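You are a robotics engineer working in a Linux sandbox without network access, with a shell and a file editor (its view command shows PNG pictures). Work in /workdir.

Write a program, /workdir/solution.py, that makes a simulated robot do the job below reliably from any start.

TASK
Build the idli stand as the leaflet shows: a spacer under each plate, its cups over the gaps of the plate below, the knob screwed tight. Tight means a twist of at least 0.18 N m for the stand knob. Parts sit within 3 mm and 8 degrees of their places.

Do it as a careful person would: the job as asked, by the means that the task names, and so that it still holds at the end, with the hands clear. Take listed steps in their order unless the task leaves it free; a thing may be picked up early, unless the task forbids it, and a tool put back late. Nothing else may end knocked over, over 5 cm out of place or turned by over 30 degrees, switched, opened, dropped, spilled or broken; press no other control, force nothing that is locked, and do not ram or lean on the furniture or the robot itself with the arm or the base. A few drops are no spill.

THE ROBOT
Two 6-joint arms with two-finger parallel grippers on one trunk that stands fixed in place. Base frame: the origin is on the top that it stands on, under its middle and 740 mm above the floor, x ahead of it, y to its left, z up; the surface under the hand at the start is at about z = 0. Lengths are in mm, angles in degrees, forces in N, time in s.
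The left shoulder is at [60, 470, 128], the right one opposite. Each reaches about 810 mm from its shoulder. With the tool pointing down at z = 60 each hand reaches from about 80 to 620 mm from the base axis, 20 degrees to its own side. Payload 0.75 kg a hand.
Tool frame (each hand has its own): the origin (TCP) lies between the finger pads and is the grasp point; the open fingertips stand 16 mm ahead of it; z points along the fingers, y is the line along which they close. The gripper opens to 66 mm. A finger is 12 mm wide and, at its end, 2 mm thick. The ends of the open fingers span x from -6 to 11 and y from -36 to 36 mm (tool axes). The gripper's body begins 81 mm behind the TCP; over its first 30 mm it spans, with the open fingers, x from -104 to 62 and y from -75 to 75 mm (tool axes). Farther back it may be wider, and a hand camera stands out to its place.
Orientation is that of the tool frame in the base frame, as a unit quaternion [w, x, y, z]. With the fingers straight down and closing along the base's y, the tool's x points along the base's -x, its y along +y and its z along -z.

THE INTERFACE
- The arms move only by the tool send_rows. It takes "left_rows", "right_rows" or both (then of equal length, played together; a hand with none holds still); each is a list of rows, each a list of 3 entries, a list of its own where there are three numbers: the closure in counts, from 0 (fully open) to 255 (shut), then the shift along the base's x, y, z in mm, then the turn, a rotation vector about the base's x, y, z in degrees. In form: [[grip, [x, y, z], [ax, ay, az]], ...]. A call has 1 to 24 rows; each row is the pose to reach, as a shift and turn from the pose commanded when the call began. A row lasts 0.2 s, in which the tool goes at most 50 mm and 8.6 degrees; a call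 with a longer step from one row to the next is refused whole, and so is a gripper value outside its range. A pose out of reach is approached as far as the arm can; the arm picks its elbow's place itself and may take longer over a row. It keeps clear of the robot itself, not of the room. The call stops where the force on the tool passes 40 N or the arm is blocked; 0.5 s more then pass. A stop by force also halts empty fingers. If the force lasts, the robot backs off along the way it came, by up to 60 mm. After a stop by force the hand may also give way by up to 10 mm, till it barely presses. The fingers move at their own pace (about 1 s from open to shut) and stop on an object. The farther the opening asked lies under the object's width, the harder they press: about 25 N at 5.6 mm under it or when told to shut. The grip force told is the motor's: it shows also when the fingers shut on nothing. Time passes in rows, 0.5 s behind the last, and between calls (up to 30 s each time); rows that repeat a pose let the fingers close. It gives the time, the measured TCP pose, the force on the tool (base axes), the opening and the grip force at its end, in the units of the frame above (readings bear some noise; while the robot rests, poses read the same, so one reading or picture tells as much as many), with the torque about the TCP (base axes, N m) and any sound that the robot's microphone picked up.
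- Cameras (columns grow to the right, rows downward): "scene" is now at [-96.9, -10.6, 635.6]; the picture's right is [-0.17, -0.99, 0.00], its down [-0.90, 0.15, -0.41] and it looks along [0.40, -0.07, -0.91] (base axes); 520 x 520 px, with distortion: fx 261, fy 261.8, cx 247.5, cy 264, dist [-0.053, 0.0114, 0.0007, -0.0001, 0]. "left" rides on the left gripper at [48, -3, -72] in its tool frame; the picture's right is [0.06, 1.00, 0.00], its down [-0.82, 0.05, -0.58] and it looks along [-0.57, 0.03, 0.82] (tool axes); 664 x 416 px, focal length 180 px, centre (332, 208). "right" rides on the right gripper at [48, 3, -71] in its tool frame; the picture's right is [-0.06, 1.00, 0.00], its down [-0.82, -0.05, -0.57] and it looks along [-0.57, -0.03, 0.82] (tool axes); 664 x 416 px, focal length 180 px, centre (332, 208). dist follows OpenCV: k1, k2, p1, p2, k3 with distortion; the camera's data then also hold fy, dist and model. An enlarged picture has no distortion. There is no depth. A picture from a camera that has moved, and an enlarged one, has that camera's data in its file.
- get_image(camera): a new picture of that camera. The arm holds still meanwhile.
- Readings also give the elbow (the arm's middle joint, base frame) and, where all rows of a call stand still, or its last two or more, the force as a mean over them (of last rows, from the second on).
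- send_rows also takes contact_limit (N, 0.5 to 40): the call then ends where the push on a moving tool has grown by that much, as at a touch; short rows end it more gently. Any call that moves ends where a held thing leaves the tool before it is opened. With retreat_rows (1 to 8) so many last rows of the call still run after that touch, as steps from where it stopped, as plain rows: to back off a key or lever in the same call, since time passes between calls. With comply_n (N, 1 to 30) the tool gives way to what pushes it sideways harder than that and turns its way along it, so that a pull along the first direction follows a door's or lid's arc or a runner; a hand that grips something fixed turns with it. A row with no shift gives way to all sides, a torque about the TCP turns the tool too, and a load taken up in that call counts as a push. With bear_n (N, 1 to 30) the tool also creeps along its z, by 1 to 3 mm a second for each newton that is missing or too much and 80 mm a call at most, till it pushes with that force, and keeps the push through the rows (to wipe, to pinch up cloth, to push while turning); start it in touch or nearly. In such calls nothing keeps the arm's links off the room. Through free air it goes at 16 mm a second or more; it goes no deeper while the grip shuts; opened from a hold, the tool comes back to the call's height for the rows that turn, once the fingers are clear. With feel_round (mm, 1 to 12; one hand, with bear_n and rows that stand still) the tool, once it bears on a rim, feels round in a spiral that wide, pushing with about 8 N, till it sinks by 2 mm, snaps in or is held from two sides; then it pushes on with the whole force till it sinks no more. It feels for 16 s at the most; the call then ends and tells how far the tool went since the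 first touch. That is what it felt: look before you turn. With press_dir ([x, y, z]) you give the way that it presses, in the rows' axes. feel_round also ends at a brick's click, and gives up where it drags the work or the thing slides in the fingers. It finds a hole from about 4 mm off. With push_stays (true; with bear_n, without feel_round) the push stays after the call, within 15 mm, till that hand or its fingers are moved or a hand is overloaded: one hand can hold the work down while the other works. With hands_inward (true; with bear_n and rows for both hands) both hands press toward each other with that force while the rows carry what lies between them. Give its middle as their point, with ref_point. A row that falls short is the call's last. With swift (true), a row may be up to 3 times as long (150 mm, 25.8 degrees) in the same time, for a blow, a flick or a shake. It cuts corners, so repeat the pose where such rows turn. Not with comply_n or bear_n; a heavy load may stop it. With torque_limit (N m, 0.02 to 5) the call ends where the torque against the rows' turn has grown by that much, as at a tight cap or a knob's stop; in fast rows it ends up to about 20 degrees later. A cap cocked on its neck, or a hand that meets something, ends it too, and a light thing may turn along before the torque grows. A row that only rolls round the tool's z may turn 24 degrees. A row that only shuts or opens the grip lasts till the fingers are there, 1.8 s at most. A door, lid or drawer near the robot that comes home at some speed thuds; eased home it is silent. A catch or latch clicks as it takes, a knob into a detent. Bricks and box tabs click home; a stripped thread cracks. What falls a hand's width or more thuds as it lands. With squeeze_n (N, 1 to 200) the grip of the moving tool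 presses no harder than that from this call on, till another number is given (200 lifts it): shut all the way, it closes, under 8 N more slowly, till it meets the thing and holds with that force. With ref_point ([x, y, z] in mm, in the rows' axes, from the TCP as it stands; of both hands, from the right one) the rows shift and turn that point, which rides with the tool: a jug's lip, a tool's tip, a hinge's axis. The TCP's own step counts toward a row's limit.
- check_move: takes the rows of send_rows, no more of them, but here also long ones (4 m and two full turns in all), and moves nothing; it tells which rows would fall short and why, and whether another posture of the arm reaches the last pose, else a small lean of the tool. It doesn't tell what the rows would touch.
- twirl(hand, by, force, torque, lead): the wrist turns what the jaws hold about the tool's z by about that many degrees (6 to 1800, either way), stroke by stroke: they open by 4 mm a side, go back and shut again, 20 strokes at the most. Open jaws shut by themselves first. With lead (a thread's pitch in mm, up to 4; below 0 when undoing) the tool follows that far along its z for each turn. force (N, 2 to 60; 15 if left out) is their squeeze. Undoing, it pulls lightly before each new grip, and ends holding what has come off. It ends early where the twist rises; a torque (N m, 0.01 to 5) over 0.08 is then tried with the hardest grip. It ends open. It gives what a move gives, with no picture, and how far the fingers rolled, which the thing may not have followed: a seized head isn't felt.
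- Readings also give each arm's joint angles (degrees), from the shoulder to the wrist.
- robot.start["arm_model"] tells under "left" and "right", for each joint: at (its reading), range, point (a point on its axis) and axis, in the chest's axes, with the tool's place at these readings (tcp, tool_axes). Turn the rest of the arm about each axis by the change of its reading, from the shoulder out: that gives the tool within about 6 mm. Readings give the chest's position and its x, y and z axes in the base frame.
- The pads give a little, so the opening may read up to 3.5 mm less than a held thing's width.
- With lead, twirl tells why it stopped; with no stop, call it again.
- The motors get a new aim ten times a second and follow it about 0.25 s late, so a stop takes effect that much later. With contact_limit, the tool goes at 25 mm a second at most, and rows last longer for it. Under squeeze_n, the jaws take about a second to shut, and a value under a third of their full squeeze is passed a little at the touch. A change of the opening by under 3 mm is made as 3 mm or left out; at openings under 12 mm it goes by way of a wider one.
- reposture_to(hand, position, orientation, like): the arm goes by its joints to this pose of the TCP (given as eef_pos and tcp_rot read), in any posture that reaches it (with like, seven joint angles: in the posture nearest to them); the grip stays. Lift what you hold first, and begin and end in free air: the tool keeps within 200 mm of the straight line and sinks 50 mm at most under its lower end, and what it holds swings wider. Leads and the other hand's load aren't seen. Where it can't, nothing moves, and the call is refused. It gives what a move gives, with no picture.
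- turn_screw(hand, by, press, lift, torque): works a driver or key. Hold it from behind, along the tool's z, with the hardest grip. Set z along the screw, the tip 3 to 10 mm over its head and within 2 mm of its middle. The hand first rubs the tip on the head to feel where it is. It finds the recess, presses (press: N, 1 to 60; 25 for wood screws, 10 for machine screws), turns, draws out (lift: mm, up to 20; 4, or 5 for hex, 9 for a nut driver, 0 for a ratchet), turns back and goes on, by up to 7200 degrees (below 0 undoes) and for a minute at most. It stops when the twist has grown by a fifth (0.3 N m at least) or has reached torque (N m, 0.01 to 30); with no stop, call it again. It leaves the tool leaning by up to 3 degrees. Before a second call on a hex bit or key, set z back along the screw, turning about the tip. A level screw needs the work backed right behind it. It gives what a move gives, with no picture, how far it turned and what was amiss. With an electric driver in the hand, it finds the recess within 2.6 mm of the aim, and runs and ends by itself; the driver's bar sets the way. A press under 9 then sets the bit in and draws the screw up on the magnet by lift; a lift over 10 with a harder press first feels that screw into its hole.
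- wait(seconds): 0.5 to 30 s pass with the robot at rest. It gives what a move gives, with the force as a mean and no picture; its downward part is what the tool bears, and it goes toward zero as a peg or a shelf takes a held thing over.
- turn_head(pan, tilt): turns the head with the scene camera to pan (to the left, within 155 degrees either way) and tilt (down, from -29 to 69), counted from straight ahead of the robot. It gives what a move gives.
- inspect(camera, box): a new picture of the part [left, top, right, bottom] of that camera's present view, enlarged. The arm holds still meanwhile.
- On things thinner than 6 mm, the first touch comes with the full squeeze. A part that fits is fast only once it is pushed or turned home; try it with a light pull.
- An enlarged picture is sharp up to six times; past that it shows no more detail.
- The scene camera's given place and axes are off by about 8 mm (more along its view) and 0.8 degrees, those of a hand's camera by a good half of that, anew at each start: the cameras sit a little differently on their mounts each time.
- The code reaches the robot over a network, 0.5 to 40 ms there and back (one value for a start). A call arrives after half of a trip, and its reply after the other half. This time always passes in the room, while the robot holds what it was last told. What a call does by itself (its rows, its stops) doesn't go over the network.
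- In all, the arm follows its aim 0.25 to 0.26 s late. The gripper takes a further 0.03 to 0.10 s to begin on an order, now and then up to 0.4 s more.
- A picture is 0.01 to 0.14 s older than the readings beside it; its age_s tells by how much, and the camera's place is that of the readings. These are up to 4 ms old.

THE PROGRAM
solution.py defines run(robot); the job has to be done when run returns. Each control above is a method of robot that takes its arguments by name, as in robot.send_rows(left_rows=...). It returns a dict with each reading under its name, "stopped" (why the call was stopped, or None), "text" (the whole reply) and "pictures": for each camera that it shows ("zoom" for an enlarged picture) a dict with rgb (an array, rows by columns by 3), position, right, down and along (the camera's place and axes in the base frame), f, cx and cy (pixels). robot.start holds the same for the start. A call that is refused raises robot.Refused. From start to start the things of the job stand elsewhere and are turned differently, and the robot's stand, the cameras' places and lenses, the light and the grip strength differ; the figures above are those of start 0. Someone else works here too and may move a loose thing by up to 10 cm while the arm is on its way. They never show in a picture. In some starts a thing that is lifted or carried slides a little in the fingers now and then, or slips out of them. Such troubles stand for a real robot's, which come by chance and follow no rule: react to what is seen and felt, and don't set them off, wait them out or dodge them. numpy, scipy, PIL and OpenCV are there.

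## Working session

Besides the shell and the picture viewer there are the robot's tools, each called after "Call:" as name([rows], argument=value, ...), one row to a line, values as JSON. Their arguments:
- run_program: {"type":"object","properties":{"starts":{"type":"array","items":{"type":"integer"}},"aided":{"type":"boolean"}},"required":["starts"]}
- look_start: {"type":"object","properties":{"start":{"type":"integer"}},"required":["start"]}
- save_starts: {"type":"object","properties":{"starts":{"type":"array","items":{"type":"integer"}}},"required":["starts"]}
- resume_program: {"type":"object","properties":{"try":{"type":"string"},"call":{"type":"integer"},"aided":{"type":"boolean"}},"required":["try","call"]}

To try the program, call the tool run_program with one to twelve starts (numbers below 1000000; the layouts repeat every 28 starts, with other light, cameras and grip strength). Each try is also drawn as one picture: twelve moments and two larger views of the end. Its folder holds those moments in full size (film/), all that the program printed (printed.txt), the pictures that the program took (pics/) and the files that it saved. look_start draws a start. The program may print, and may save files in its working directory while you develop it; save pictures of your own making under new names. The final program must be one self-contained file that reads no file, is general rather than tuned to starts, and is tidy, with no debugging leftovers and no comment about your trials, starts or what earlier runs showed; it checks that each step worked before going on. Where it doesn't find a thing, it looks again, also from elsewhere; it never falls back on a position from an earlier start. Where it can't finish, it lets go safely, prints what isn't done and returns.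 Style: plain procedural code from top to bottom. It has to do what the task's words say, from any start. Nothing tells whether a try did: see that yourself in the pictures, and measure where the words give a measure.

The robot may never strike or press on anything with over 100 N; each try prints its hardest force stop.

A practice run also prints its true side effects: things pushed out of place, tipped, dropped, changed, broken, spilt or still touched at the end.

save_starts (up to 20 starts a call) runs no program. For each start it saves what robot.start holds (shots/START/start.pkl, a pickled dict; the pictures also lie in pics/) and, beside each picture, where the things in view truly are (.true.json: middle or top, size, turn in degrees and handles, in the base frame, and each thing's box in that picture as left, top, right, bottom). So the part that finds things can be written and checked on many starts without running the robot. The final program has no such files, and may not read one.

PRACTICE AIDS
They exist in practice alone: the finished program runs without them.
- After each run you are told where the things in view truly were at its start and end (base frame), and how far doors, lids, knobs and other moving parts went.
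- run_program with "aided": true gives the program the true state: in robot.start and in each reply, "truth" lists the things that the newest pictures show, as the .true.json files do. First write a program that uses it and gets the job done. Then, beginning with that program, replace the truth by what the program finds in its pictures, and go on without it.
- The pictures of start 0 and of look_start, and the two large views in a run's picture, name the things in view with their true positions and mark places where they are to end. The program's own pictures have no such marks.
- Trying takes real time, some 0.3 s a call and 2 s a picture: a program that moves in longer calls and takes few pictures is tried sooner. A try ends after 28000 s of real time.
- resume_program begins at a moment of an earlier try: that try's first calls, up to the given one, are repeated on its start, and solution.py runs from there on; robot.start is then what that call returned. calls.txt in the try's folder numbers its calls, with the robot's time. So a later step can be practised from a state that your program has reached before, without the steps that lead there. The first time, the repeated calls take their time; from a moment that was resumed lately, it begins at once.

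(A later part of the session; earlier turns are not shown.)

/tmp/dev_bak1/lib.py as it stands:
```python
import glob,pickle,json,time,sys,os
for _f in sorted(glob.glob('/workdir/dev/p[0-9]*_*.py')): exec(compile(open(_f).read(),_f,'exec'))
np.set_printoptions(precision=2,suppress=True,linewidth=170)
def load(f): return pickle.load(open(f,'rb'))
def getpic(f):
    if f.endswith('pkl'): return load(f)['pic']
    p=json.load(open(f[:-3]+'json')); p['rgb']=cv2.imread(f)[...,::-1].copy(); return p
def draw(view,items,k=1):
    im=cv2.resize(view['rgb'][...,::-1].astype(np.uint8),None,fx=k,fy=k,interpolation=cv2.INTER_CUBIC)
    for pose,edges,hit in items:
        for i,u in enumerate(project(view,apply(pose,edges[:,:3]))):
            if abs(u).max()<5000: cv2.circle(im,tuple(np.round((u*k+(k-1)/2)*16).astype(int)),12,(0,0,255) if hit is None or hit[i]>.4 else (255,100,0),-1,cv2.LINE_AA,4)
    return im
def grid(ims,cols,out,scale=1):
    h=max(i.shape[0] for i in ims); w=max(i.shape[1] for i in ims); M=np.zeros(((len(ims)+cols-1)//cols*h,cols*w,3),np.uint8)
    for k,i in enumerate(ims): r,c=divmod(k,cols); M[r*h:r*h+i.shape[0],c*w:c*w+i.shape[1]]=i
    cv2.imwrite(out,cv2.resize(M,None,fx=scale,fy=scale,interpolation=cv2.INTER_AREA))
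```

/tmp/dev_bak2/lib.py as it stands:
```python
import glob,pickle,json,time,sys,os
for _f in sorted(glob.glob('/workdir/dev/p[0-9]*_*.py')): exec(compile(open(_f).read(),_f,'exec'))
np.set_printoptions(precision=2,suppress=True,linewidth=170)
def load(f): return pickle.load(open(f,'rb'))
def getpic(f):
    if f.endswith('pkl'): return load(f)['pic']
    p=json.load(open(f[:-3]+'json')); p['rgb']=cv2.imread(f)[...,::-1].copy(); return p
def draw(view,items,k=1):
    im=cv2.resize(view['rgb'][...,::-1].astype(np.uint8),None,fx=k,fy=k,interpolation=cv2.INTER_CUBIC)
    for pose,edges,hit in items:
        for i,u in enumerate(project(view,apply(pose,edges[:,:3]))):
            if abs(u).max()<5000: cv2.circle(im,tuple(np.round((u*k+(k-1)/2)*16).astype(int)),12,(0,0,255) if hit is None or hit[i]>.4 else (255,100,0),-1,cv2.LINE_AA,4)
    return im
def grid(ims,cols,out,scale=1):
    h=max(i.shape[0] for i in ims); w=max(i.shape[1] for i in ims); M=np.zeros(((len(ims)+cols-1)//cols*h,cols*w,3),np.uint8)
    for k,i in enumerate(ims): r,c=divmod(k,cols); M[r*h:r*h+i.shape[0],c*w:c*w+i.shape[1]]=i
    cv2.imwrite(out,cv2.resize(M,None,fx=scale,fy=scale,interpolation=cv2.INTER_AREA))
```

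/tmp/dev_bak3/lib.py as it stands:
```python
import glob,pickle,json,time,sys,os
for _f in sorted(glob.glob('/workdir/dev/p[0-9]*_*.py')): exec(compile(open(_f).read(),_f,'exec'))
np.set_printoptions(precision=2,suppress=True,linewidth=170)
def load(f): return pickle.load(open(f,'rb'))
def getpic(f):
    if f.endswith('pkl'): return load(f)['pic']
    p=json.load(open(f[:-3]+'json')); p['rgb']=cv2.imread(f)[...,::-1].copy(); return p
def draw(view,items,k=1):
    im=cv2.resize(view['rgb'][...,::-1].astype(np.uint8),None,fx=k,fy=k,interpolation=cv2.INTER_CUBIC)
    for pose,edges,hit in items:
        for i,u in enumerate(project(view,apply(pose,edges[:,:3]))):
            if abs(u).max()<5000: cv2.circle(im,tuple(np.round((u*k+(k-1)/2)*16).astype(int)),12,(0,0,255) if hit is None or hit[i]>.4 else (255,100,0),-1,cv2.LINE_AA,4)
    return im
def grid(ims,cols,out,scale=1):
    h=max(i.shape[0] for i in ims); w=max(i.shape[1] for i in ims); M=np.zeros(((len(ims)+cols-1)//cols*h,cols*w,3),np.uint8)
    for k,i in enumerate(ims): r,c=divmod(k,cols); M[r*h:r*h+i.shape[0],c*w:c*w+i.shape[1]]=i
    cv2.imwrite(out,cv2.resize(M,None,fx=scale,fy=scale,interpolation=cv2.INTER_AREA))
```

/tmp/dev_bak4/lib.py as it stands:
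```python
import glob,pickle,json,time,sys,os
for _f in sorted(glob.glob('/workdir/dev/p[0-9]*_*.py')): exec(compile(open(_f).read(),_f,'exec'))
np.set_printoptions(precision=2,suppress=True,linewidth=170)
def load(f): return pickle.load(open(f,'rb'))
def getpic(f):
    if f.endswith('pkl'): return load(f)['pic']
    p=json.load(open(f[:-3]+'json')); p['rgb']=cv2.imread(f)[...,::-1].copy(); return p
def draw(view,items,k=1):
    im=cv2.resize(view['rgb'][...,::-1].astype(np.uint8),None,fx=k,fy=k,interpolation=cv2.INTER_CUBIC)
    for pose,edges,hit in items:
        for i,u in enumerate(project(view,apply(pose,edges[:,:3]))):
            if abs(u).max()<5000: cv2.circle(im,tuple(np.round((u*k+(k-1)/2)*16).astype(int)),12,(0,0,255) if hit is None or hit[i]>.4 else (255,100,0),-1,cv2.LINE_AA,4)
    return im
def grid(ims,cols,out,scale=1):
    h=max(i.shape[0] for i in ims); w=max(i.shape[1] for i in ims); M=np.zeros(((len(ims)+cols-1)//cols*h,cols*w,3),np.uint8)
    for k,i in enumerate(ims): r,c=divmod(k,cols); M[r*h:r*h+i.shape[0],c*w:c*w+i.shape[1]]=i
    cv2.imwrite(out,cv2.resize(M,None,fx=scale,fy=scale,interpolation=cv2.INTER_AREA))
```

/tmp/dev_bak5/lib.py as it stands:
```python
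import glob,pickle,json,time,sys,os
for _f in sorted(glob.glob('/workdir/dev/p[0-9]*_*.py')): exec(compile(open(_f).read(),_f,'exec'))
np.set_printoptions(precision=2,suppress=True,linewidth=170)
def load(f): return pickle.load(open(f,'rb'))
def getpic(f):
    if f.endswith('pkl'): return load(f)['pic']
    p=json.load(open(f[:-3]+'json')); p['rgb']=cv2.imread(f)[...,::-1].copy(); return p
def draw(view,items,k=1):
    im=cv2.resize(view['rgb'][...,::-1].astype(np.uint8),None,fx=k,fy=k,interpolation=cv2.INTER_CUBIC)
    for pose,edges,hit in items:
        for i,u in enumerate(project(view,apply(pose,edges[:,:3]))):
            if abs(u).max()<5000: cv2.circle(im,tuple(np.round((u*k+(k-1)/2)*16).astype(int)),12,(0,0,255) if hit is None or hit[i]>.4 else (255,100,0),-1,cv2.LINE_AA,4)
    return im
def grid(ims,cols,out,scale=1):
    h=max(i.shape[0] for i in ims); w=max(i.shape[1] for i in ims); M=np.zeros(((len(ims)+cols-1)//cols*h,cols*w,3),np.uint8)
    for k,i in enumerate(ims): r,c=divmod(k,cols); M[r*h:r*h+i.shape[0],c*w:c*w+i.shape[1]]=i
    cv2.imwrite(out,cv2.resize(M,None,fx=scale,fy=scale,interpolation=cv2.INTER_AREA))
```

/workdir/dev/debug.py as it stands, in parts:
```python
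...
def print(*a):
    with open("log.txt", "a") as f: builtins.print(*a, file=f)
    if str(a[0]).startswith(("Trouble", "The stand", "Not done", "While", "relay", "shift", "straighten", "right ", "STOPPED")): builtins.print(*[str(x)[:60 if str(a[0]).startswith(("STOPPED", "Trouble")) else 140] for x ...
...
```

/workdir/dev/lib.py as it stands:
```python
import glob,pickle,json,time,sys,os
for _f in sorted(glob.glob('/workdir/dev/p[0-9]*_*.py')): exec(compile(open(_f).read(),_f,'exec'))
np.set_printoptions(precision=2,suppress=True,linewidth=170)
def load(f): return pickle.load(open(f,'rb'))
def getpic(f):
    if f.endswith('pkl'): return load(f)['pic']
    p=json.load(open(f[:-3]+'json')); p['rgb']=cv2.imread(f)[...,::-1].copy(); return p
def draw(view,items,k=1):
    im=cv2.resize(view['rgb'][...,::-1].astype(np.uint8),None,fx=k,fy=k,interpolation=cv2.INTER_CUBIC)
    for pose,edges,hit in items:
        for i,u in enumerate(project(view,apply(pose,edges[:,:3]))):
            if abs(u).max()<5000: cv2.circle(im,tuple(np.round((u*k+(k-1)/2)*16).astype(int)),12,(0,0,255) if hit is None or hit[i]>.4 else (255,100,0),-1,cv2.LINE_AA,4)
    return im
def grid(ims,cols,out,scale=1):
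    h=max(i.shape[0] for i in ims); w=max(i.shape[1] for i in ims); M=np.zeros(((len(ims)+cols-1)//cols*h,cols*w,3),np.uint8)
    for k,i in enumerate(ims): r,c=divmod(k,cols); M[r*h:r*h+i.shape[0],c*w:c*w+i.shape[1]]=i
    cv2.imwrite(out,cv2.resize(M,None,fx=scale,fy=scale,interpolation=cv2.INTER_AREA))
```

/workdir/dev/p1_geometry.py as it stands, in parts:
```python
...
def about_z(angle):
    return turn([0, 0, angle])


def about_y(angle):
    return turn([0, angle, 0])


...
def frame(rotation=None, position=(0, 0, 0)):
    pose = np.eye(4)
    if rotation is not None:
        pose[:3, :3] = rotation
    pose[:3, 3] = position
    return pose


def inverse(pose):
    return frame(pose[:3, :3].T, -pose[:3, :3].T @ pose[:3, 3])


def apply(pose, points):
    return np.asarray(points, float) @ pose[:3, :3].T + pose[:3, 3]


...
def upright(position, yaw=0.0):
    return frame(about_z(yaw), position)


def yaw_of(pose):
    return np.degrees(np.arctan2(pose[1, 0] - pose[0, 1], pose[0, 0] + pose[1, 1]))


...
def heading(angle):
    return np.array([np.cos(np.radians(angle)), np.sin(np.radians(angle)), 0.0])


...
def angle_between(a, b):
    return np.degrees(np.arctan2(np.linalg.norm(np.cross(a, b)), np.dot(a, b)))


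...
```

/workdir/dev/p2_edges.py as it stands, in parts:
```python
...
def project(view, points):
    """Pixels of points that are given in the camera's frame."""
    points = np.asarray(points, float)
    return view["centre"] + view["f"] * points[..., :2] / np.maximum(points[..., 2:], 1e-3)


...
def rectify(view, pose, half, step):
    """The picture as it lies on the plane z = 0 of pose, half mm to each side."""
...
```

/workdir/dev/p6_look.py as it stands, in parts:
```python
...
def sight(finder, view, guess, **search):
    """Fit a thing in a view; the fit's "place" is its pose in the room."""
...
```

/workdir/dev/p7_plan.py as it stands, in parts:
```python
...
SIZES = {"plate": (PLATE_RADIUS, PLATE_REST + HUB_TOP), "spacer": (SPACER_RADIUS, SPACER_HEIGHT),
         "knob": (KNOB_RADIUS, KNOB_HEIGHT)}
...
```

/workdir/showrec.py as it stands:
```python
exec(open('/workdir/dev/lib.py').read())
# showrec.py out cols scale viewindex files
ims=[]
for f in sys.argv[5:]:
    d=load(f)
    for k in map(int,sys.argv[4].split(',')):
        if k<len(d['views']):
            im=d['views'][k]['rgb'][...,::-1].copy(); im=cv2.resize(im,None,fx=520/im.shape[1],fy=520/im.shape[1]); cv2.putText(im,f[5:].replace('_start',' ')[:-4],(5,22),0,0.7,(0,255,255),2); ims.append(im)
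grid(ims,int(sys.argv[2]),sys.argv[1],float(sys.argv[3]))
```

Call:
run_program(starts=[252,253,254,255,256,257,258,259,260,261], aided=true)

```text
start 252: the program ran to its end; ended at 237 s after 174 calls; force stops 0; side effects: none; picture: runs/032_start252/film.png
truly, at the start (base frame, mm): idli stand base middle [202.0, -70.0, 79.0], turned -103.0 degrees; spacer middle [364.0, 172.0, 8.0], turned -82.0 degrees; idli plate middle [115.0, 168.0, 13.0], turned 97.0 degrees; spacer middle [300.0, 254.0, 8.0], turned 66.0 degrees; idli plate middle [232.0, -314.0, 13.0], turned -140.0 degrees; spacer middle [254.0, 93.0, 8.0], turned -25.0 degrees; idli plate middle [511.0, -255.0, 13.0], turned -75.0 degrees; stand knob middle [356.0, 13.0, 17.0], turned -24.0 degrees; leaflet middle [564.0, 126.0, 133.0], turned -90.0 degrees
truly, at the end (base frame, mm): idli stand base middle [203.0, -70.0, 79.0], turned -103.0 degrees; spacer middle [250.0, -47.0, 59.0], turned -128.0 degrees; idli plate middle [114.0, 168.0, 13.0], turned 97.0 degrees; spacer middle [397.0, 313.0, 8.0], turned -175.0 degrees; idli plate middle [202.0, -71.0, 66.0], turned -149.0 degrees; spacer middle [202.0, -70.0, 52.0], turned -65.0 degrees; idli plate middle [511.0, -255.0, 13.0], turned -75.0 degrees; stand knob middle [222.0, -64.0, 79.0], turned -53.0 degrees; leaflet middle [564.0, 126.0, 133.0], turned -90.0 degrees
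shift spacer stand n 1 d 32 [('acer', [63.0, 16.0, -2.0], 90), ('acer', [15.0, -7.0, -12.0], 1)]
shift spacer plate n 1 d 36 []
shift knob stand n 1 d 27 [('knob', [35.0, -1.0, 15.0], 5)]

start 253: the program ran to its end; ended at 116 s after 93 calls; force stops 0; side effects: none; picture: runs/032_start253/film.png
truly, at the start (base frame, mm): idli stand base middle [221.0, 47.0, 79.0], turned -79.0 degrees; spacer middle [286.0, 324.0, 8.0], turned 26.0 degrees; idli plate middle [125.0, 282.0, 13.0], turned -87.0 degrees; spacer middle [297.0, 264.0, 8.0], turned -17.0 degrees; idli plate middle [142.0, -241.0, 13.0], turned 121.0 degrees; spacer middle [248.0, -93.0, 8.0], turned 36.0 degrees; idli plate middle [422.0, -300.0, 13.0], turned 27.0 degrees; stand knob middle [392.0, 104.0, 17.0], turned 46.0 degrees; leaflet middle [569.0, 287.0, 133.0], turned -89.0 degrees
truly, at the end (base frame, mm): idli stand base middle [221.0, 47.0, 79.0], turned -79.0 degrees; spacer middle [286.0, 324.0, 8.0], turned 26.0 degrees; idli plate middle [125.0, 283.0, 13.0], turned -87.0 degrees; spacer middle [129.0, 326.0, 12.0], turned 137.0 degrees; idli plate middle [142.0, -241.0, 13.0], turned 121.0 degrees; spacer middle [182.0, 34.0, 31.0], turned 80.0 degrees; idli plate middle [422.0, -300.0, 13.0], turned 27.0 degrees; stand knob middle [392.0, 104.0, 17.0], turned 46.0 degrees; leaflet middle [569.0, 287.0, 133.0], turned -89.0 degrees
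shift spacer stand n 0 d 61 [('acer', [-39.0, -12.0, 1.0], 110)]
shift spacer plate n 0 d 31 [('acer', [160.0, 43.0, -4.0], 0), ('acer', [3.0, 45.0, 0.0], 163)]

start 254: the program ran to its end; ended at 235 s after 183 calls; force stops 0; side effects: none; picture: runs/032_start254/film.png
truly, at the start (base frame, mm): idli stand base middle [311.0, -41.0, 79.0], turned -94.0 degrees; spacer middle [337.0, 91.0, 8.0], turned 118.0 degrees; idli plate middle [289.0, 244.0, 13.0], turned 22.0 degrees; spacer middle [451.0, 44.0, 8.0], turned -27.0 degrees; idli plate middle [168.0, -260.0, 13.0], turned -103.0 degrees; spacer middle [463.0, -130.0, 8.0], turned -44.0 degrees; idli plate middle [443.0, -359.0, 13.0], turned 119.0 degrees; stand knob middle [435.0, 90.0, 17.0], turned 90.0 degrees; leaflet middle [648.0, 114.0, 133.0], turned -93.0 degrees
truly, at the end (base frame, mm): idli stand base middle [311.0, -40.0, 79.0], turned -94.0 degrees; spacer middle [311.0, -40.0, 52.0], turned 139.0 degrees; idli plate middle [311.0, -40.0, 65.0], turned 41.0 degrees; spacer middle [349.0, -8.0, 63.0], turned -101.0 degrees; idli plate middle [105.0, -257.0, 13.0], turned -97.0 degrees; spacer middle [107.0, -254.0, 34.0], turned 26.0 degrees; idli plate middle [443.0, -359.0, 13.0], turned 119.0 degrees; stand knob middle [479.0, 52.0, 17.0], turned 167.0 degrees
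Trouble the plate isn't where it was seen
shift spacer stand n 1 d 57 [('acer', [4.0, 6.0, -12.0], 1), ('acer', [42.0, 38.0, -2.0], 89), ('acer', [156.0, -84.0, -56.0], 0)]
shift spacer plate n 1 d 13 [('acer', [7.0, 9.0, 22.0], 0)]
shift knob stand n 1 d 42 [('knob', [172.0, 98.0, -47.0], 180)]

start 255: the program ran to its end; ended at 132 s after 98 calls; force stops 0; side effects: none; picture: runs/032_start255/film.png
truly, at the start (base frame, mm): idli stand base middle [179.0, -11.0, 79.0], turned -92.0 degrees; spacer middle [342.0, 232.0, 8.0], turned -155.0 degrees; idli plate middle [114.0, 234.0, 13.0], turned 65.0 degrees; spacer middle [369.0, 109.0, 8.0], turned 134.0 degrees; idli plate middle [142.0, -232.0, 13.0], turned 119.0 degrees; spacer middle [211.0, 376.0, 8.0], turned -103.0 degrees; idli plate middle [401.0, -218.0, 13.0], turned -164.0 degrees; stand knob middle [310.0, 27.0, 17.0], turned 164.0 degrees; leaflet middle [506.0, 237.0, 133.0], turned -90.0 degrees
truly, at the end (base frame, mm): idli stand base middle [179.0, -11.0, 79.0], turned -91.0 degrees; spacer middle [342.0, 232.0, 8.0], turned -155.0 degrees; idli plate middle [114.0, 234.0, 13.0], turned 65.0 degrees; spacer middle [190.0, -59.0, 31.0], turned 149.0 degrees; idli plate middle [142.0, -232.0, 13.0], turned 119.0 degrees; spacer middle [211.0, 376.0, 8.0], turned -103.0 degrees; idli plate middle [401.0, -218.0, 13.0], turned -164.0 degrees; stand knob middle [227.0, -10.0, 37.0], turned 79.0 degrees; leaflet middle [506.0, 237.0, 133.0], turned -90.0 degrees
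shift spacer stand n 0 d 51 [('acer', [8.0, -48.0, 1.0], 119)]
shift knob stand n 0 d 36 [('knob', [45.0, 1.0, 7.0], 0)]

start 256: the program ran to its end; ended at 234 s after 178 calls; force stops 0; side effects: none; picture: runs/032_start256/film.png
truly, at the start (base frame, mm): idli stand base middle [166.0, -59.0, 79.0], turned -90.0 degrees; spacer middle [252.0, 312.0, 8.0], turned -165.0 degrees; idli plate middle [88.0, 263.0, 13.0], turned -30.0 degrees; spacer middle [330.0, 113.0, 8.0], turned -6.0 degrees; idli plate middle [54.0, -272.0, 13.0], turned -176.0 degrees; spacer middle [360.0, -40.0, 8.0], turned -121.0 degrees; idli plate middle [442.0, -317.0, 13.0], turned 170.0 degrees; stand knob middle [288.0, 53.0, 17.0], turned -167.0 degrees; leaflet middle [514.0, 159.0, 133.0], turned -90.0 degrees
truly, at the end (base frame, mm): idli stand base middle [195.0, -68.0, 79.0], turned -90.0 degrees; spacer middle [176.0, 92.0, 8.0], turned 63.0 degrees; idli plate middle [88.0, 263.0, 13.0], turned -30.0 degrees; spacer middle [233.0, -31.0, 60.0], turned -85.0 degrees; idli plate middle [195.0, -68.0, 65.0], turned 134.0 degrees; spacer middle [195.0, -68.0, 52.0], turned -81.0 degrees; idli plate middle [442.0, -317.0, 13.0], turned 170.0 degrees; stand knob middle [440.0, -275.0, 20.0], turned 118.0 degrees; leaflet middle [514.0, 159.0, 133.0], turned -90.0 degrees
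shift right -15 36 [ 28. -10.   0.] 1.2
shift spacer stand n 1 d 16 [('acer', [42.0, 42.0, -4.0], 177), ('acer', [4.0, 5.0, -12.0], 0)]
shift spacer plate n 1 d 25 [('acer', [87.0, -168.0, -4.0], 90)]
shift knob plate n 1 d 21 [('knob', [6.0, 51.0, 8.0], 98)]

start 257: the program ran to its end; ended at 157 s after 116 calls; force stops 0; side effects: none; picture: runs/032_start257/film.png
truly, at the start (base frame, mm): idli stand base middle [264.0, 9.0, 79.0], turned -89.0 degrees; spacer middle [429.0, 193.0, 8.0], turned -126.0 degrees; idli plate middle [152.0, 252.0, 13.0], turned 132.0 degrees; spacer middle [467.0, 129.0, 8.0], turned 162.0 degrees; idli plate middle [179.0, -295.0, 13.0], turned 100.0 degrees; spacer middle [409.0, -6.0, 8.0], turned -125.0 degrees; idli plate middle [437.0, -294.0, 13.0], turned 108.0 degrees; stand knob middle [469.0, 5.0, 17.0], turned 141.0 degrees; leaflet middle [615.0, 205.0, 133.0], turned -89.0 degrees
truly, at the end (base frame, mm): idli stand base middle [263.0, 10.0, 79.0], turned -89.0 degrees; spacer middle [429.0, 193.0, 8.0], turned -126.0 degrees; idli plate middle [152.0, 252.0, 13.0], turned 132.0 degrees; spacer middle [-98.0, 285.0, 8.0], turned 156.0 degrees; idli plate middle [179.0, -295.0, 13.0], turned 100.0 degrees; spacer middle [268.0, -45.0, 29.0], turned 0.0 degrees; idli plate middle [437.0, -294.0, 13.0], turned 108.0 degrees; stand knob middle [305.0, 15.0, 37.0], turned 26.0 degrees; leaflet middle [615.0, 205.0, 133.0], turned -89.0 degrees
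shift spacer stand n 0 d 57 [('acer', [0.0, -50.0, -1.0], 90)]
shift spacer plate n 0 d 40 []
shift knob stand n 0 d 37 [('knob', [37.0, 10.0, 7.0], 95)]

start 258: the program ran to its end; ended at 205 s after 166 calls; force stops 0; side effects: none; picture: runs/032_start258/film.png
truly, at the start (base frame, mm): idli stand base middle [220.0, -33.0, 79.0], turned -89.0 degrees; spacer middle [296.0, 155.0, 8.0], turned 173.0 degrees; idli plate middle [138.0, 263.0, 13.0], turned 110.0 degrees; spacer middle [339.0, 233.0, 8.0], turned -142.0 degrees; idli plate middle [137.0, -256.0, 13.0], turned -125.0 degrees; spacer middle [448.0, -98.0, 8.0], turned -142.0 degrees; idli plate middle [395.0, -272.0, 13.0], turned 96.0 degrees; stand knob middle [362.0, 128.0, 17.0], turned -12.0 degrees; leaflet middle [564.0, 208.0, 133.0], turned -90.0 degrees
truly, at the end (base frame, mm): idli stand base middle [219.0, -32.0, 79.0], turned -89.0 degrees; spacer middle [219.0, -32.0, 52.0], turned 114.0 degrees; idli plate middle [138.0, 263.0, 13.0], turned 110.0 degrees; spacer middle [339.0, 233.0, 8.0], turned -142.0 degrees; idli plate middle [219.0, -32.0, 66.0], turned -134.0 degrees; spacer middle [273.0, -32.0, 69.0], turned -151.0 degrees; idli plate middle [395.0, -272.0, 13.0], turned 96.0 degrees; stand knob middle [255.0, 19.0, 68.0], turned -81.0 degrees; leaflet middle [564.0, 208.0, 133.0], turned -90.0 degrees
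Trouble the plate isn't where it was seen
shift spacer stand n 1 d 58 [('acer', [-6.0, 1.0, -13.0], 0), ('acer', [47.0, 0.0, 7.0], 0)]
shift knob stand n 1 d 11 [('knob', [30.0, 52.0, 3.0], 43)]

start 259: the program ran to its end; ended at 230 s after 191 calls; force stops 0; side effects: none; picture: runs/032_start259/film.png
truly, at the start (base frame, mm): idli stand base middle [369.0, 60.0, 79.0], turned -78.0 degrees; spacer middle [351.0, 284.0, 8.0], turned 156.0 degrees; idli plate middle [120.0, 189.0, 13.0], turned -133.0 degrees; spacer middle [354.0, 417.0, 8.0], turned 108.0 degrees; idli plate middle [226.0, -192.0, 13.0], turned -93.0 degrees; spacer middle [529.0, 50.0, 8.0], turned -2.0 degrees; idli plate middle [488.0, -164.0, 13.0], turned -15.0 degrees; stand knob middle [451.0, 259.0, 17.0], turned -171.0 degrees; leaflet middle [665.0, 265.0, 133.0], turned -89.0 degrees
truly, at the end (base frame, mm): idli stand base middle [370.0, 57.0, 79.0], turned -78.0 degrees; spacer middle [262.0, 344.0, 8.0], turned -177.0 degrees; idli plate middle [120.0, 189.0, 13.0], turned -133.0 degrees; spacer middle [216.0, 219.0, 8.0], turned 150.0 degrees; idli plate middle [226.0, -192.0, 13.0], turned -93.0 degrees; spacer middle [370.0, 57.0, 52.0], turned -5.0 degrees; idli plate middle [370.0, 57.0, 65.0], turned -34.0 degrees; stand knob middle [451.0, 259.0, 17.0], turned -171.0 degrees; leaflet middle [665.0, 265.0, 133.0], turned -89.0 degrees
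Trouble the spacer isn't where it was seen
STOPPED stopped in row 4 (right hand): the held thing left the tool; [ 480. -163.  125.] plate
Trouble the right arm was stopped: stopped in row 4 (right hand): th
shift spacer stand n 1 d 49 [('acer', [2.0, -3.0, -12.0], 0)]
shift spacer plate n 1 d 63 [('acer', [99.0, 27.0, -4.0], 90)]

start 260: the program ran to its end; ended at 170 s after 123 calls; force stops 0; side effects: none; picture: runs/032_start260/film.png
truly, at the start (base frame, mm): idli stand base middle [185.0, 0.0, 79.0], turned -90.0 degrees; spacer middle [260.0, 269.0, 8.0], turned -107.0 degrees; idli plate middle [71.0, 222.0, 13.0], turned -170.0 degrees; spacer middle [355.0, 190.0, 8.0], turned -132.0 degrees; idli plate middle [127.0, -267.0, 13.0], turned -17.0 degrees; spacer middle [306.0, -43.0, 8.0], turned -176.0 degrees; idli plate middle [380.0, -223.0, 13.0], turned 46.0 degrees; stand knob middle [294.0, 207.0, 17.0], turned -177.0 degrees; leaflet middle [519.0, 194.0, 133.0], turned -90.0 degrees
truly, at the end (base frame, mm): idli stand base middle [243.0, -30.0, 79.0], turned -89.0 degrees; spacer middle [260.0, 269.0, 8.0], turned -107.0 degrees; idli plate middle [71.0, 222.0, 13.0], turned -170.0 degrees; spacer middle [89.0, 207.0, 20.0], turned 109.0 degrees; idli plate middle [127.0, -267.0, 13.0], turned -17.0 degrees; spacer middle [446.0, -118.0, 8.0], turned 11.0 degrees; idli plate middle [380.0, -223.0, 13.0], turned 46.0 degrees; stand knob middle [209.0, 105.0, 17.0], turned -84.0 degrees; leaflet middle [519.0, 194.0, 133.0], turned -90.0 degrees
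shift spacer stand n 0 d 14 []
shift spacer plate n 0 d 23 [('acer', [191.0, 40.0, -4.0], 0), ('acer', [20.0, -22.0, 8.0], 0)]
shift knob stand n 0 d 60 [('knob', [23.0, 96.0, -13.0], 180)]

start 261: the program ran to its end; ended at 201 s after 155 calls; force stops 0; side effects: none; picture: runs/032_start261/film.png
truly, at the start (base frame, mm): idli stand base middle [191.0, 16.0, 79.0], turned -88.0 degrees; spacer middle [297.0, 284.0, 8.0], turned -133.0 degrees; idli plate middle [137.0, 271.0, 13.0], turned 32.0 degrees; spacer middle [314.0, 218.0, 8.0], turned 175.0 degrees; idli plate middle [110.0, -182.0, 13.0], turned -94.0 degrees; spacer middle [283.0, -165.0, 8.0], turned -41.0 degrees; idli plate middle [459.0, -228.0, 13.0], turned 78.0 degrees; stand knob middle [387.0, 243.0, 17.0], turned -22.0 degrees; leaflet middle [559.0, 200.0, 133.0], turned -90.0 degrees
truly, at the end (base frame, mm): idli stand base middle [191.0, 17.0, 79.0], turned -88.0 degrees; spacer middle [159.0, 222.0, 11.0], turned -110.0 degrees; idli plate middle [137.0, 271.0, 13.0], turned 32.0 degrees; spacer middle [324.0, 193.0, 8.0], turned -117.0 degrees; idli plate middle [191.0, 17.0, 65.0], turned -130.0 degrees; spacer middle [191.0, 17.0, 52.0], turned 6.0 degrees; idli plate middle [459.0, -228.0, 13.0], turned 78.0 degrees; stand knob middle [226.0, 59.0, 66.0], turned -111.0 degrees; leaflet middle [559.0, 200.0, 133.0], turned -90.0 degrees
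STOPPED stopped in row 5 (left hand): the held thing left the tool;  [310. 219.  46.] spacer
Trouble the left arm was stopped: stopped in row 5 (left hand): the 
shift spacer plate n 1 d 61 [('acer', [29.0, -50.0, -1.0], 90)]
shift knob stand n 1 d 41 [('knob', [42.0, 41.0, 2.0], 73)]
```

```bash
cd /workdir && python3 showrec.py /tmp/a.png 5 0.66 1 runs/032*/spacer*.rec; python3 showrec.py /tmp/b.png 4 0.8 3 runs/032*/spacer0.rec runs/032*/knob2.rec
```

```text
(no output)
```

View /tmp/a.png

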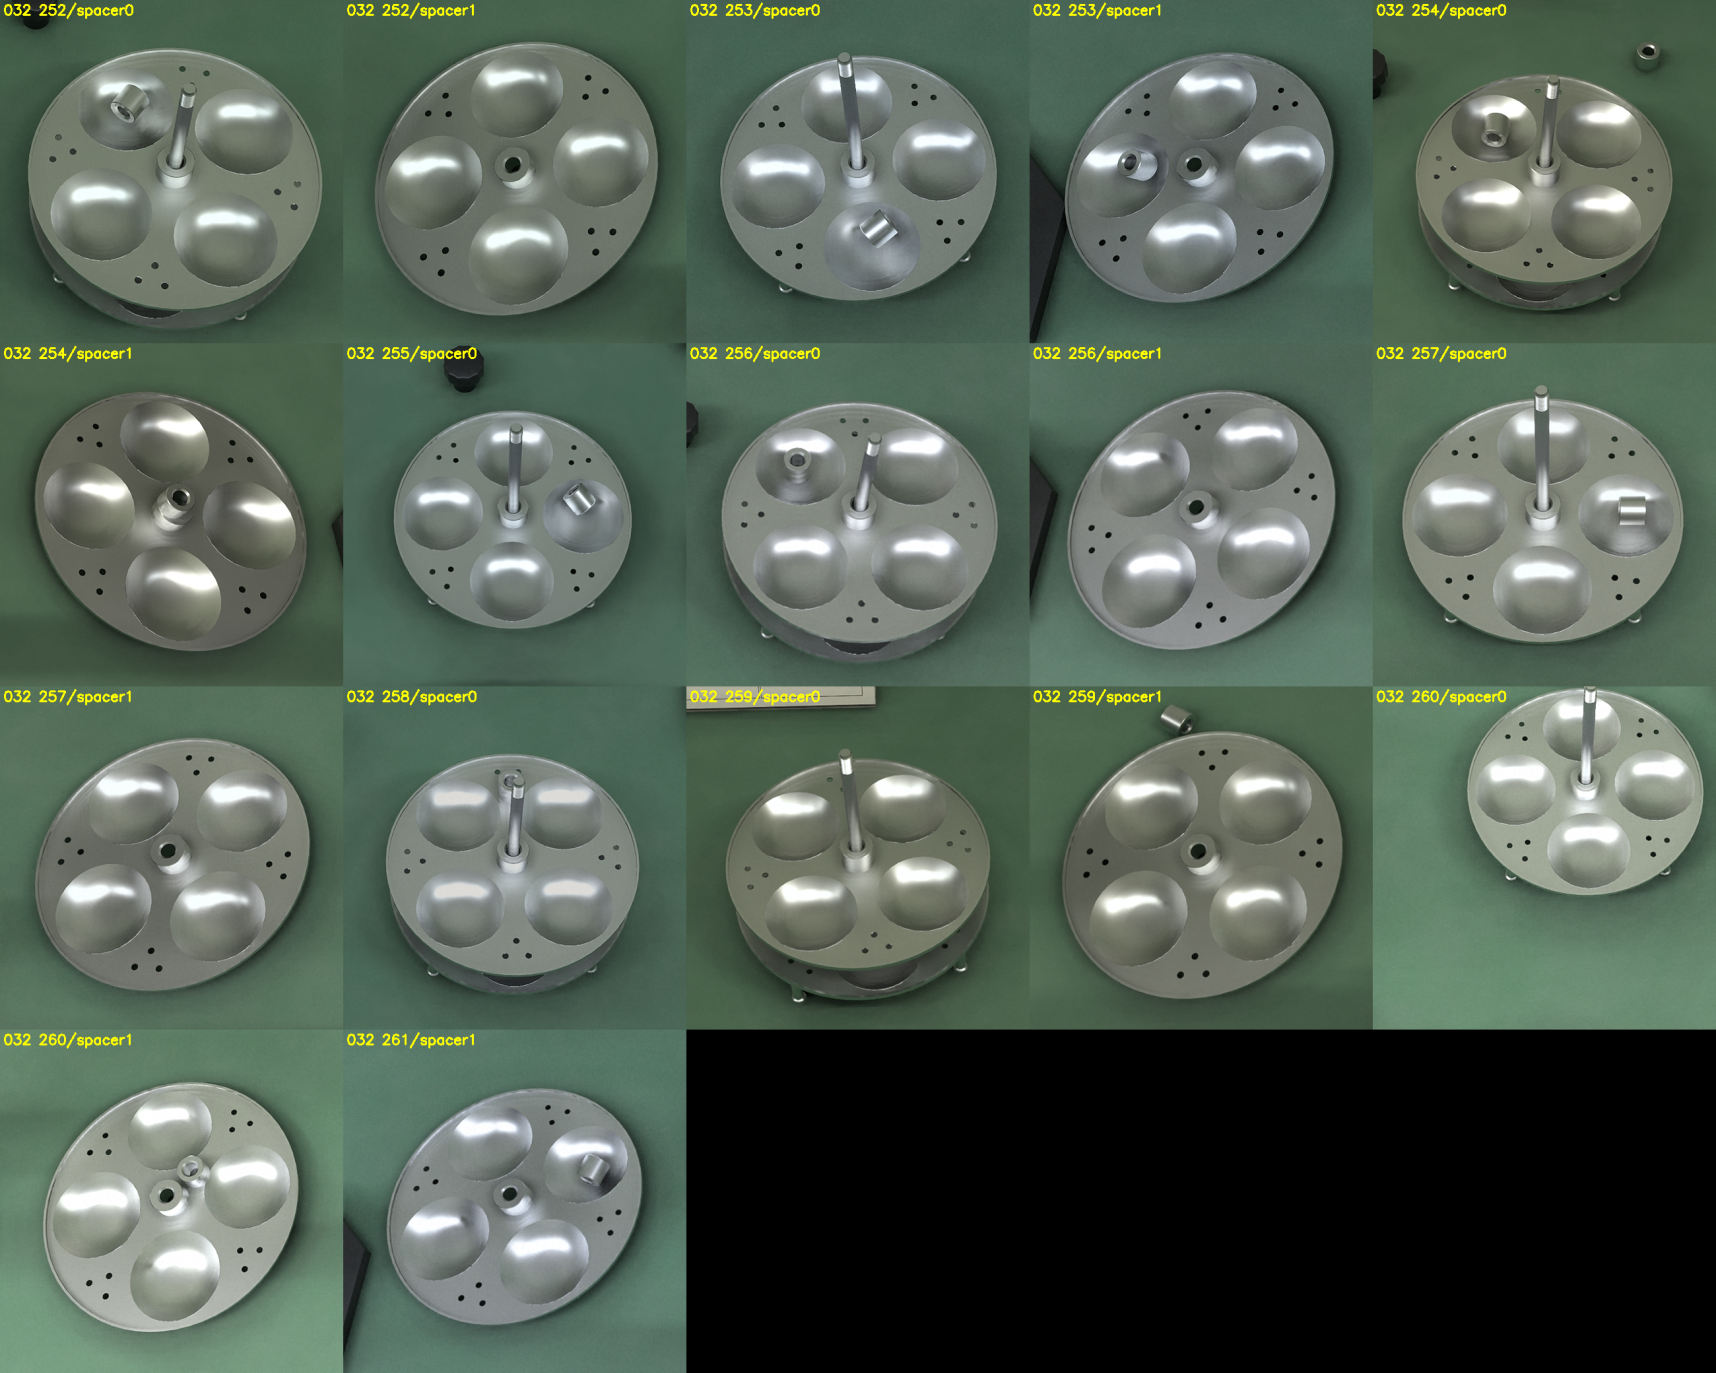

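View /tmp/b.png

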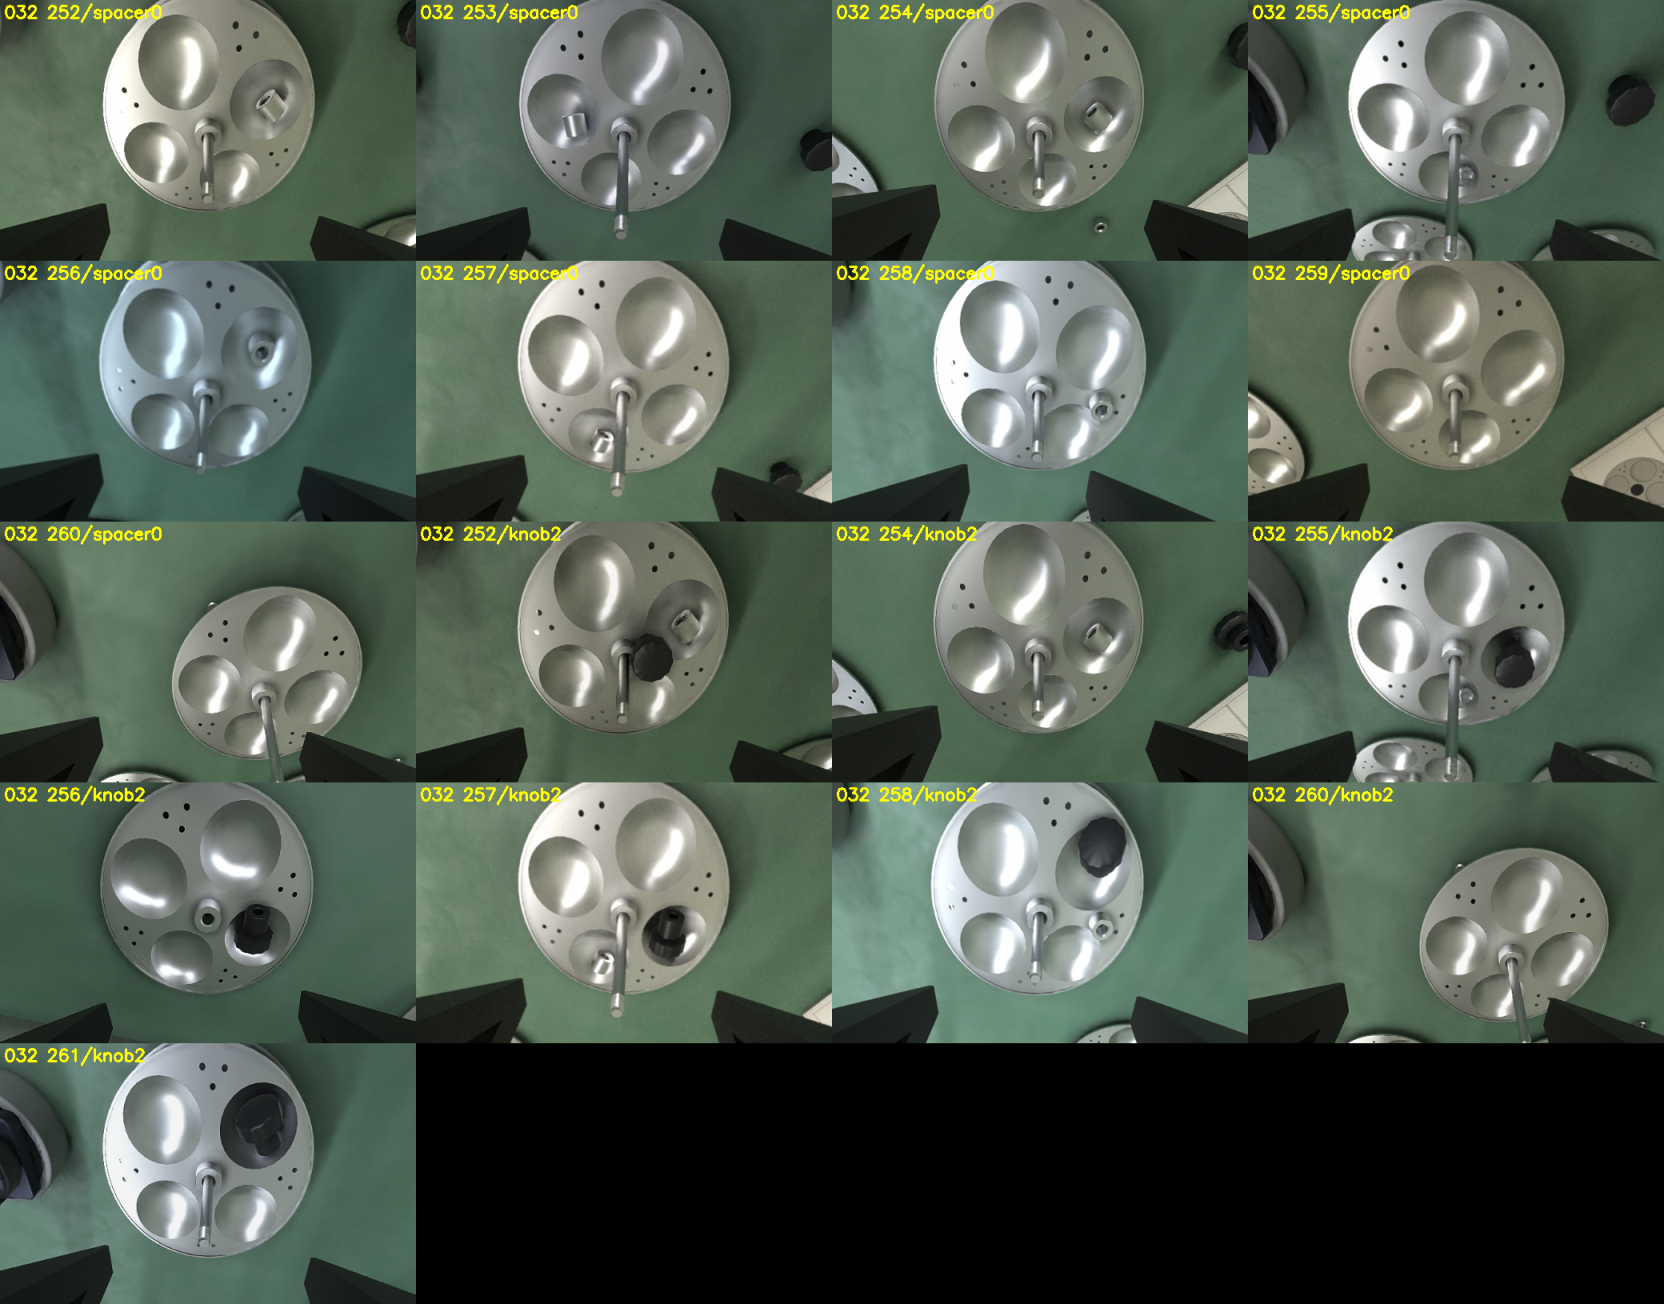

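```bash
cd /workdir && cat > /tmp/t_stray.py <<'E'
exec(open('/workdir/dev/lib.py').read())
CUP_DEPTH, CUP_CURVE = 11.0, 44.5
CUPS = np.array([51.03 * heading(90 * k) for k in range(4)])
AXES = [about_z(137.5 * k) @ about_y(np.degrees(np.arccos(1 - (k + 0.5) / 80))) for k in range(160)]
def find_stray(view, guess, kind, around, spread, step):
    model, measure = {"spacer": (shaded_spacer, edge_match), "knob": (knob_edges, outline_contrast)}[kind]
    radius, height = SIZES[kind]
    spots = np.mgrid[-spread:spread + 0.1:step, -spread:spread + 0.1:step, 0:1].reshape(3, -1).T + [*around[:2], 0]
    if spread > 50:
        r = np.hypot(*spots.T[:2]); spots = spots[(r > 19) & (r < 80)]
    off = np.minimum(np.linalg.norm(spots[:, None] - CUPS, axis=2).min(1), CUP_CURVE)
    spots[:, 2] = radius + np.minimum(CUP_CURVE - CUP_DEPTH - np.sqrt(CUP_CURVE ** 2 - off ** 2), 0)
    middle = spots.mean(0)
    best = np.full(len(spots), -1.0); arg = np.zeros(len(spots), int)
    for k, rotation in enumerate(AXES):
        pose = guess @ frame(rotation, middle - rotation[:, 2] * height / 2)
        if kind == "spacer" and pose[:3, 2] @ pose[:3, 3] > 0: continue
        s = measure(view, pose, model(pose)[::2], (spots - middle) @ guess[:3, :3].T)
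        arg[s > best] = k; best = np.maximum(best, s)
    return spots, best, arg
from multiprocessing import Pool
def one(f):
    d = load(f); kind = 'spacer' if 'spacer' in f else 'knob'
    v = d['views'][1]; v['rgb'] = v['rgb'].astype(np.float32)
    # plate
    ray = v['told'][:3, 2]; 
    pl = [t for t in d['truth'] if 'plate' in t['name'] or 'base' in t['name']]
    t = max(pl, key=lambda t: -angle_between(np.array(t['centre']) - v['told'][:3, 3], ray) + (t['centre'][2] if 'plate' in t['name'] else 0) / 10)
    z = 30 if 'base' in t['name'] else t['centre'][2] - 1
    fit = sight(find_plate, v, upright([*t['centre'][:2], z]), spread=24, yaw_spread=44)
    if not fit: return f, 'no plate'
    t0 = time.time()
    spots, best, arg = find_stray(v, fit['pose'], kind, [0, 0], 80, 2.0)
    i = best.argmax(); far = np.linalg.norm(spots - spots[i], axis=1) > 22
    s2, b2, _ = find_stray(v, fit['pose'], kind, spots[i], 2, 0.5)
    j = np.flatnonzero(far)[best[far].argmax()]
    s3, b3, _ = find_stray(v, fit['pose'], kind, spots[j], 2, 0.5)
    found = apply(fit['place'], s2[b2.argmax()]) - fit['place'][:3, 3]
    tr = [np.array(u['centre']) - [*t['centre'][:2], z] for u in d['truth'] if kind in u['name']]
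    tr = [p for p in tr if np.hypot(*p[:2]) < 86 and p[2] > -8]
    return f[9:], round(best[i], 2), round(b2.max(), 2), found.round(), tr, '2nd', round(best[j], 2), round(b3.max(), 2), spots[j].round(), round(time.time() - t0, 1)
cv2.setNumThreads(1)
with Pool(4) as p:
    for r in p.map(one, sorted(glob.glob('runs/032*/spacer*.rec')) + sorted(glob.glob('runs/032*/knob*.rec'))): print(*r)
E
nproc; OMP_NUM_THREADS=1 python3 /tmp/t_stray.py
```

```text
2multiprocessing.pool.RemoteTraceback: 
"""
Traceback (most recent call last):
  File "/tmp/t_stray.py", line 30, in one
    fit = sight(find_plate, v, upright([*t['centre'][:2], z]), spread=24, yaw_spread=44)
  File "/workdir/dev/p6_look.py", line 32, in sight
    keep(finder, view, guess, search, fit)  #dbg
    ^^^^
NameError: name 'keep' is not defined
"""

The above exception was the direct cause of the following exception:

Traceback (most recent call last):
  File "/tmp/t_stray.py", line 44, in <module>
    for r in p.map(one, sorted(glob.glob('runs/032*/spacer*.rec')) + sorted(glob.glob('runs/032*/knob*.rec'))): print(*r)
             ~~~~~^^^^^^^^^^^^^^^^^^^^^^^^^^^^^^^^^^^^^^^^^^^^^^^^^^^^^^^^^^^^^^^^^^^^^^^^^^^^^^^^^^^^^^^^^^^^
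NameError: name 'keep' is not defined
```

```bash
cd /workdir && echo 'def keep(*a): pass' >> dev/lib.py && sed -i 's/Pool(4)/Pool(2)/' /tmp/t_stray.py && OMP_NUM_THREADS=1 python3 /tmp/t_stray.py
```

```text
start252/spacer0.rec 0.52 0.54 [48. 25. -3.] [array([48., 24., -2.])] 2nd 0.51 0.28 [ 34. -62.   9.] 2.5
runs/032_start252/spacer1.rec no plate
start253/spacer0.rec 0.53 0.56 [63. 23.  2.] [array([-39., -13.,   1.])] 2nd 0.49 0.2 [ 10. -76.   7.] 2.3
runs/032_start253/spacer1.rec no plate
start254/spacer0.rec 0.51 0.55 [38. 32. -3.] [array([38., 32., -2.])] 2nd 0.47 0.3 [36. 70.  9.] 2.5
runs/032_start254/spacer1.rec no plate
start255/spacer0.rec 0.53 0.27 [-54.  58.   9.] [array([ 11., -48.,   1.])] 2nd 0.53 0.33 [ 60. -42.   9.] 2.3
start256/spacer0.rec 0.57 0.6 [37. 36. -5.] [array([38., 37., -4.])] 2nd 0.54 0.29 [-66. -40.   9.] 2.3
runs/032_start256/spacer1.rec no plate
start257/spacer0.rec 0.55 0.55 [ 68. -12.   3.] [array([  5., -55.,  -1.])] 2nd 0.51 0.57 [64. 14.  2.] 2.3
runs/032_start257/spacer1.rec no plate
start258/spacer0.rec 0.52 0.26 [-21.  75.   9.] [array([54., -1.,  8.])] 2nd 0.51 0.24 [62. 34.  9.] 2.3
start259/spacer0.rec 0.46 0.46 [-14. -34.   1.] [] 2nd 0.45 0.25 [-68.  40.   9.] 2.5
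runs/032_start259/spacer1.rec no plate
start260/spacer0.rec 0.47 0.46 [-39. -15.   2.] [] 2nd 0.46 0.49 [68.  8.  2.] 2.4
runs/032_start260/spacer1.rec no plate
runs/032_start261/spacer1.rec no plate
start252/knob2.rec 0.44 0.44 [30.  8.  9.] [array([20.,  7., 14.])] 2nd 0.23 0.25 [14. 16. 16.] 5.8
start254/knob2.rec 0.24 0.25 [36. 43.  6.] [] 2nd 0.21 0.22 [32. -2.  9.] 5.9
start255/knob2.rec 0.33 0.35 [55.  1.  5.] [array([48.,  1.,  7.])] 2nd 0.25 0.26 [34. -2.  8.] 5.4
runs/032_start256/knob2.rec no plate
start257/knob2.rec 0.42 0.43 [42.  4.  6.] [array([42.,  5.,  7.])] 2nd 0.3 0.3 [34. 22. 15.] 5.8
start258/knob2.rec 0.46 0.43 [36. 52.  2.] [array([36., 51.,  3.])] 2nd 0.21 0.22 [-16.  40.   9.] 5.5
start260/knob2.rec 0.19 0.19 [-13. -43.   8.] [] 2nd 0.19 0.19 [42.  8.  7.] 5.5
start261/knob2.rec 0.34 0.35 [32. 50.  3.] [array([35., 42.,  2.])] 2nd 0.3 0.32 [ 6. 36.  8.] 5.5
```

```bash
cd /workdir && cat > /tmp/prep.py <<'E'
exec(open('/workdir/dev/lib.py').read())
out = []
for f in sorted(glob.glob('runs/032*/spacer*.rec')) + sorted(glob.glob('runs/032*/knob*.rec')):
    d = load(f); kind = 'spacer' if 'spacer' in f else 'knob'
    pl = [t for t in d['truth'] if 'plate' in t['name'] or 'base' in t['name']]
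    Z = lambda t: 30 if 'base' in t['name'] else t['centre'][2] - 1
    v = d['views'][1]
    t = min(pl, key=lambda t: np.linalg.norm(project(v, apply(inverse(v['pose']), [*t['centre'][:2], Z(t)])) - np.array(v['rgb'].shape[1::-1]) / 2) - Z(t) * 2)
    z = Z(t); item = dict(name=f[14:-4], kind=kind, views=[], stand=z > 20, z=z)
    for k in range(1, len(d['views']), 2):
        v = d['views'][k]; v['rgb'] = v['rgb'].astype(np.float32)
        fit = sight(find_plate, v, upright([*t['centre'][:2], z]), spread=24, yaw_spread=44)
        if not fit: print(f, k, 'no plate'); continue
        tr = [(u['name'], about_z(-yaw_of(fit['place'])) @ (np.array(u['centre']) - [*t['centre'][:2], z])) for u in d['truth'] if 'spacer' in u['name'] or 'knob' in u['name']]
        tr = [(n, p) for n, p in tr if np.hypot(*p[:2]) < 86 and p[2] > -8]
        item['views'].append(dict(view={a: b for a, b in v.items() if isinstance(a, str)}, pose=fit['pose'], truth=tr, scene=k == 1))
    out.append(item)
pickle.dump(out, open('/tmp/strays.pkl', 'wb'))
E
python3 /tmp/prep.py; cat > /tmp/hp.py <<'E'
exec(open('/workdir/dev/lib.py').read())
ims = []
for it in load('/tmp/strays.pkl'):
    if it['kind'] != 'spacer': continue
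    w = it['views'][0]
    im, ok = rectify(w['view'], w['pose'], 95, 0.5)
    g = np.log(im.mean(2) + 25)
    e = abs(cv2.GaussianBlur(g, (0, 0), 0.8) - cv2.GaussianBlur(g, (0, 0), 1.6))
    ims.append(cv2.cvtColor(np.clip(e * 5000, 0, 255).astype(np.uint8), cv2.COLOR_GRAY2BGR))
grid(ims, 5, '/tmp/a.png', 0.85)
E
python3 /tmp/hp.py
```

```text
(no output)
```

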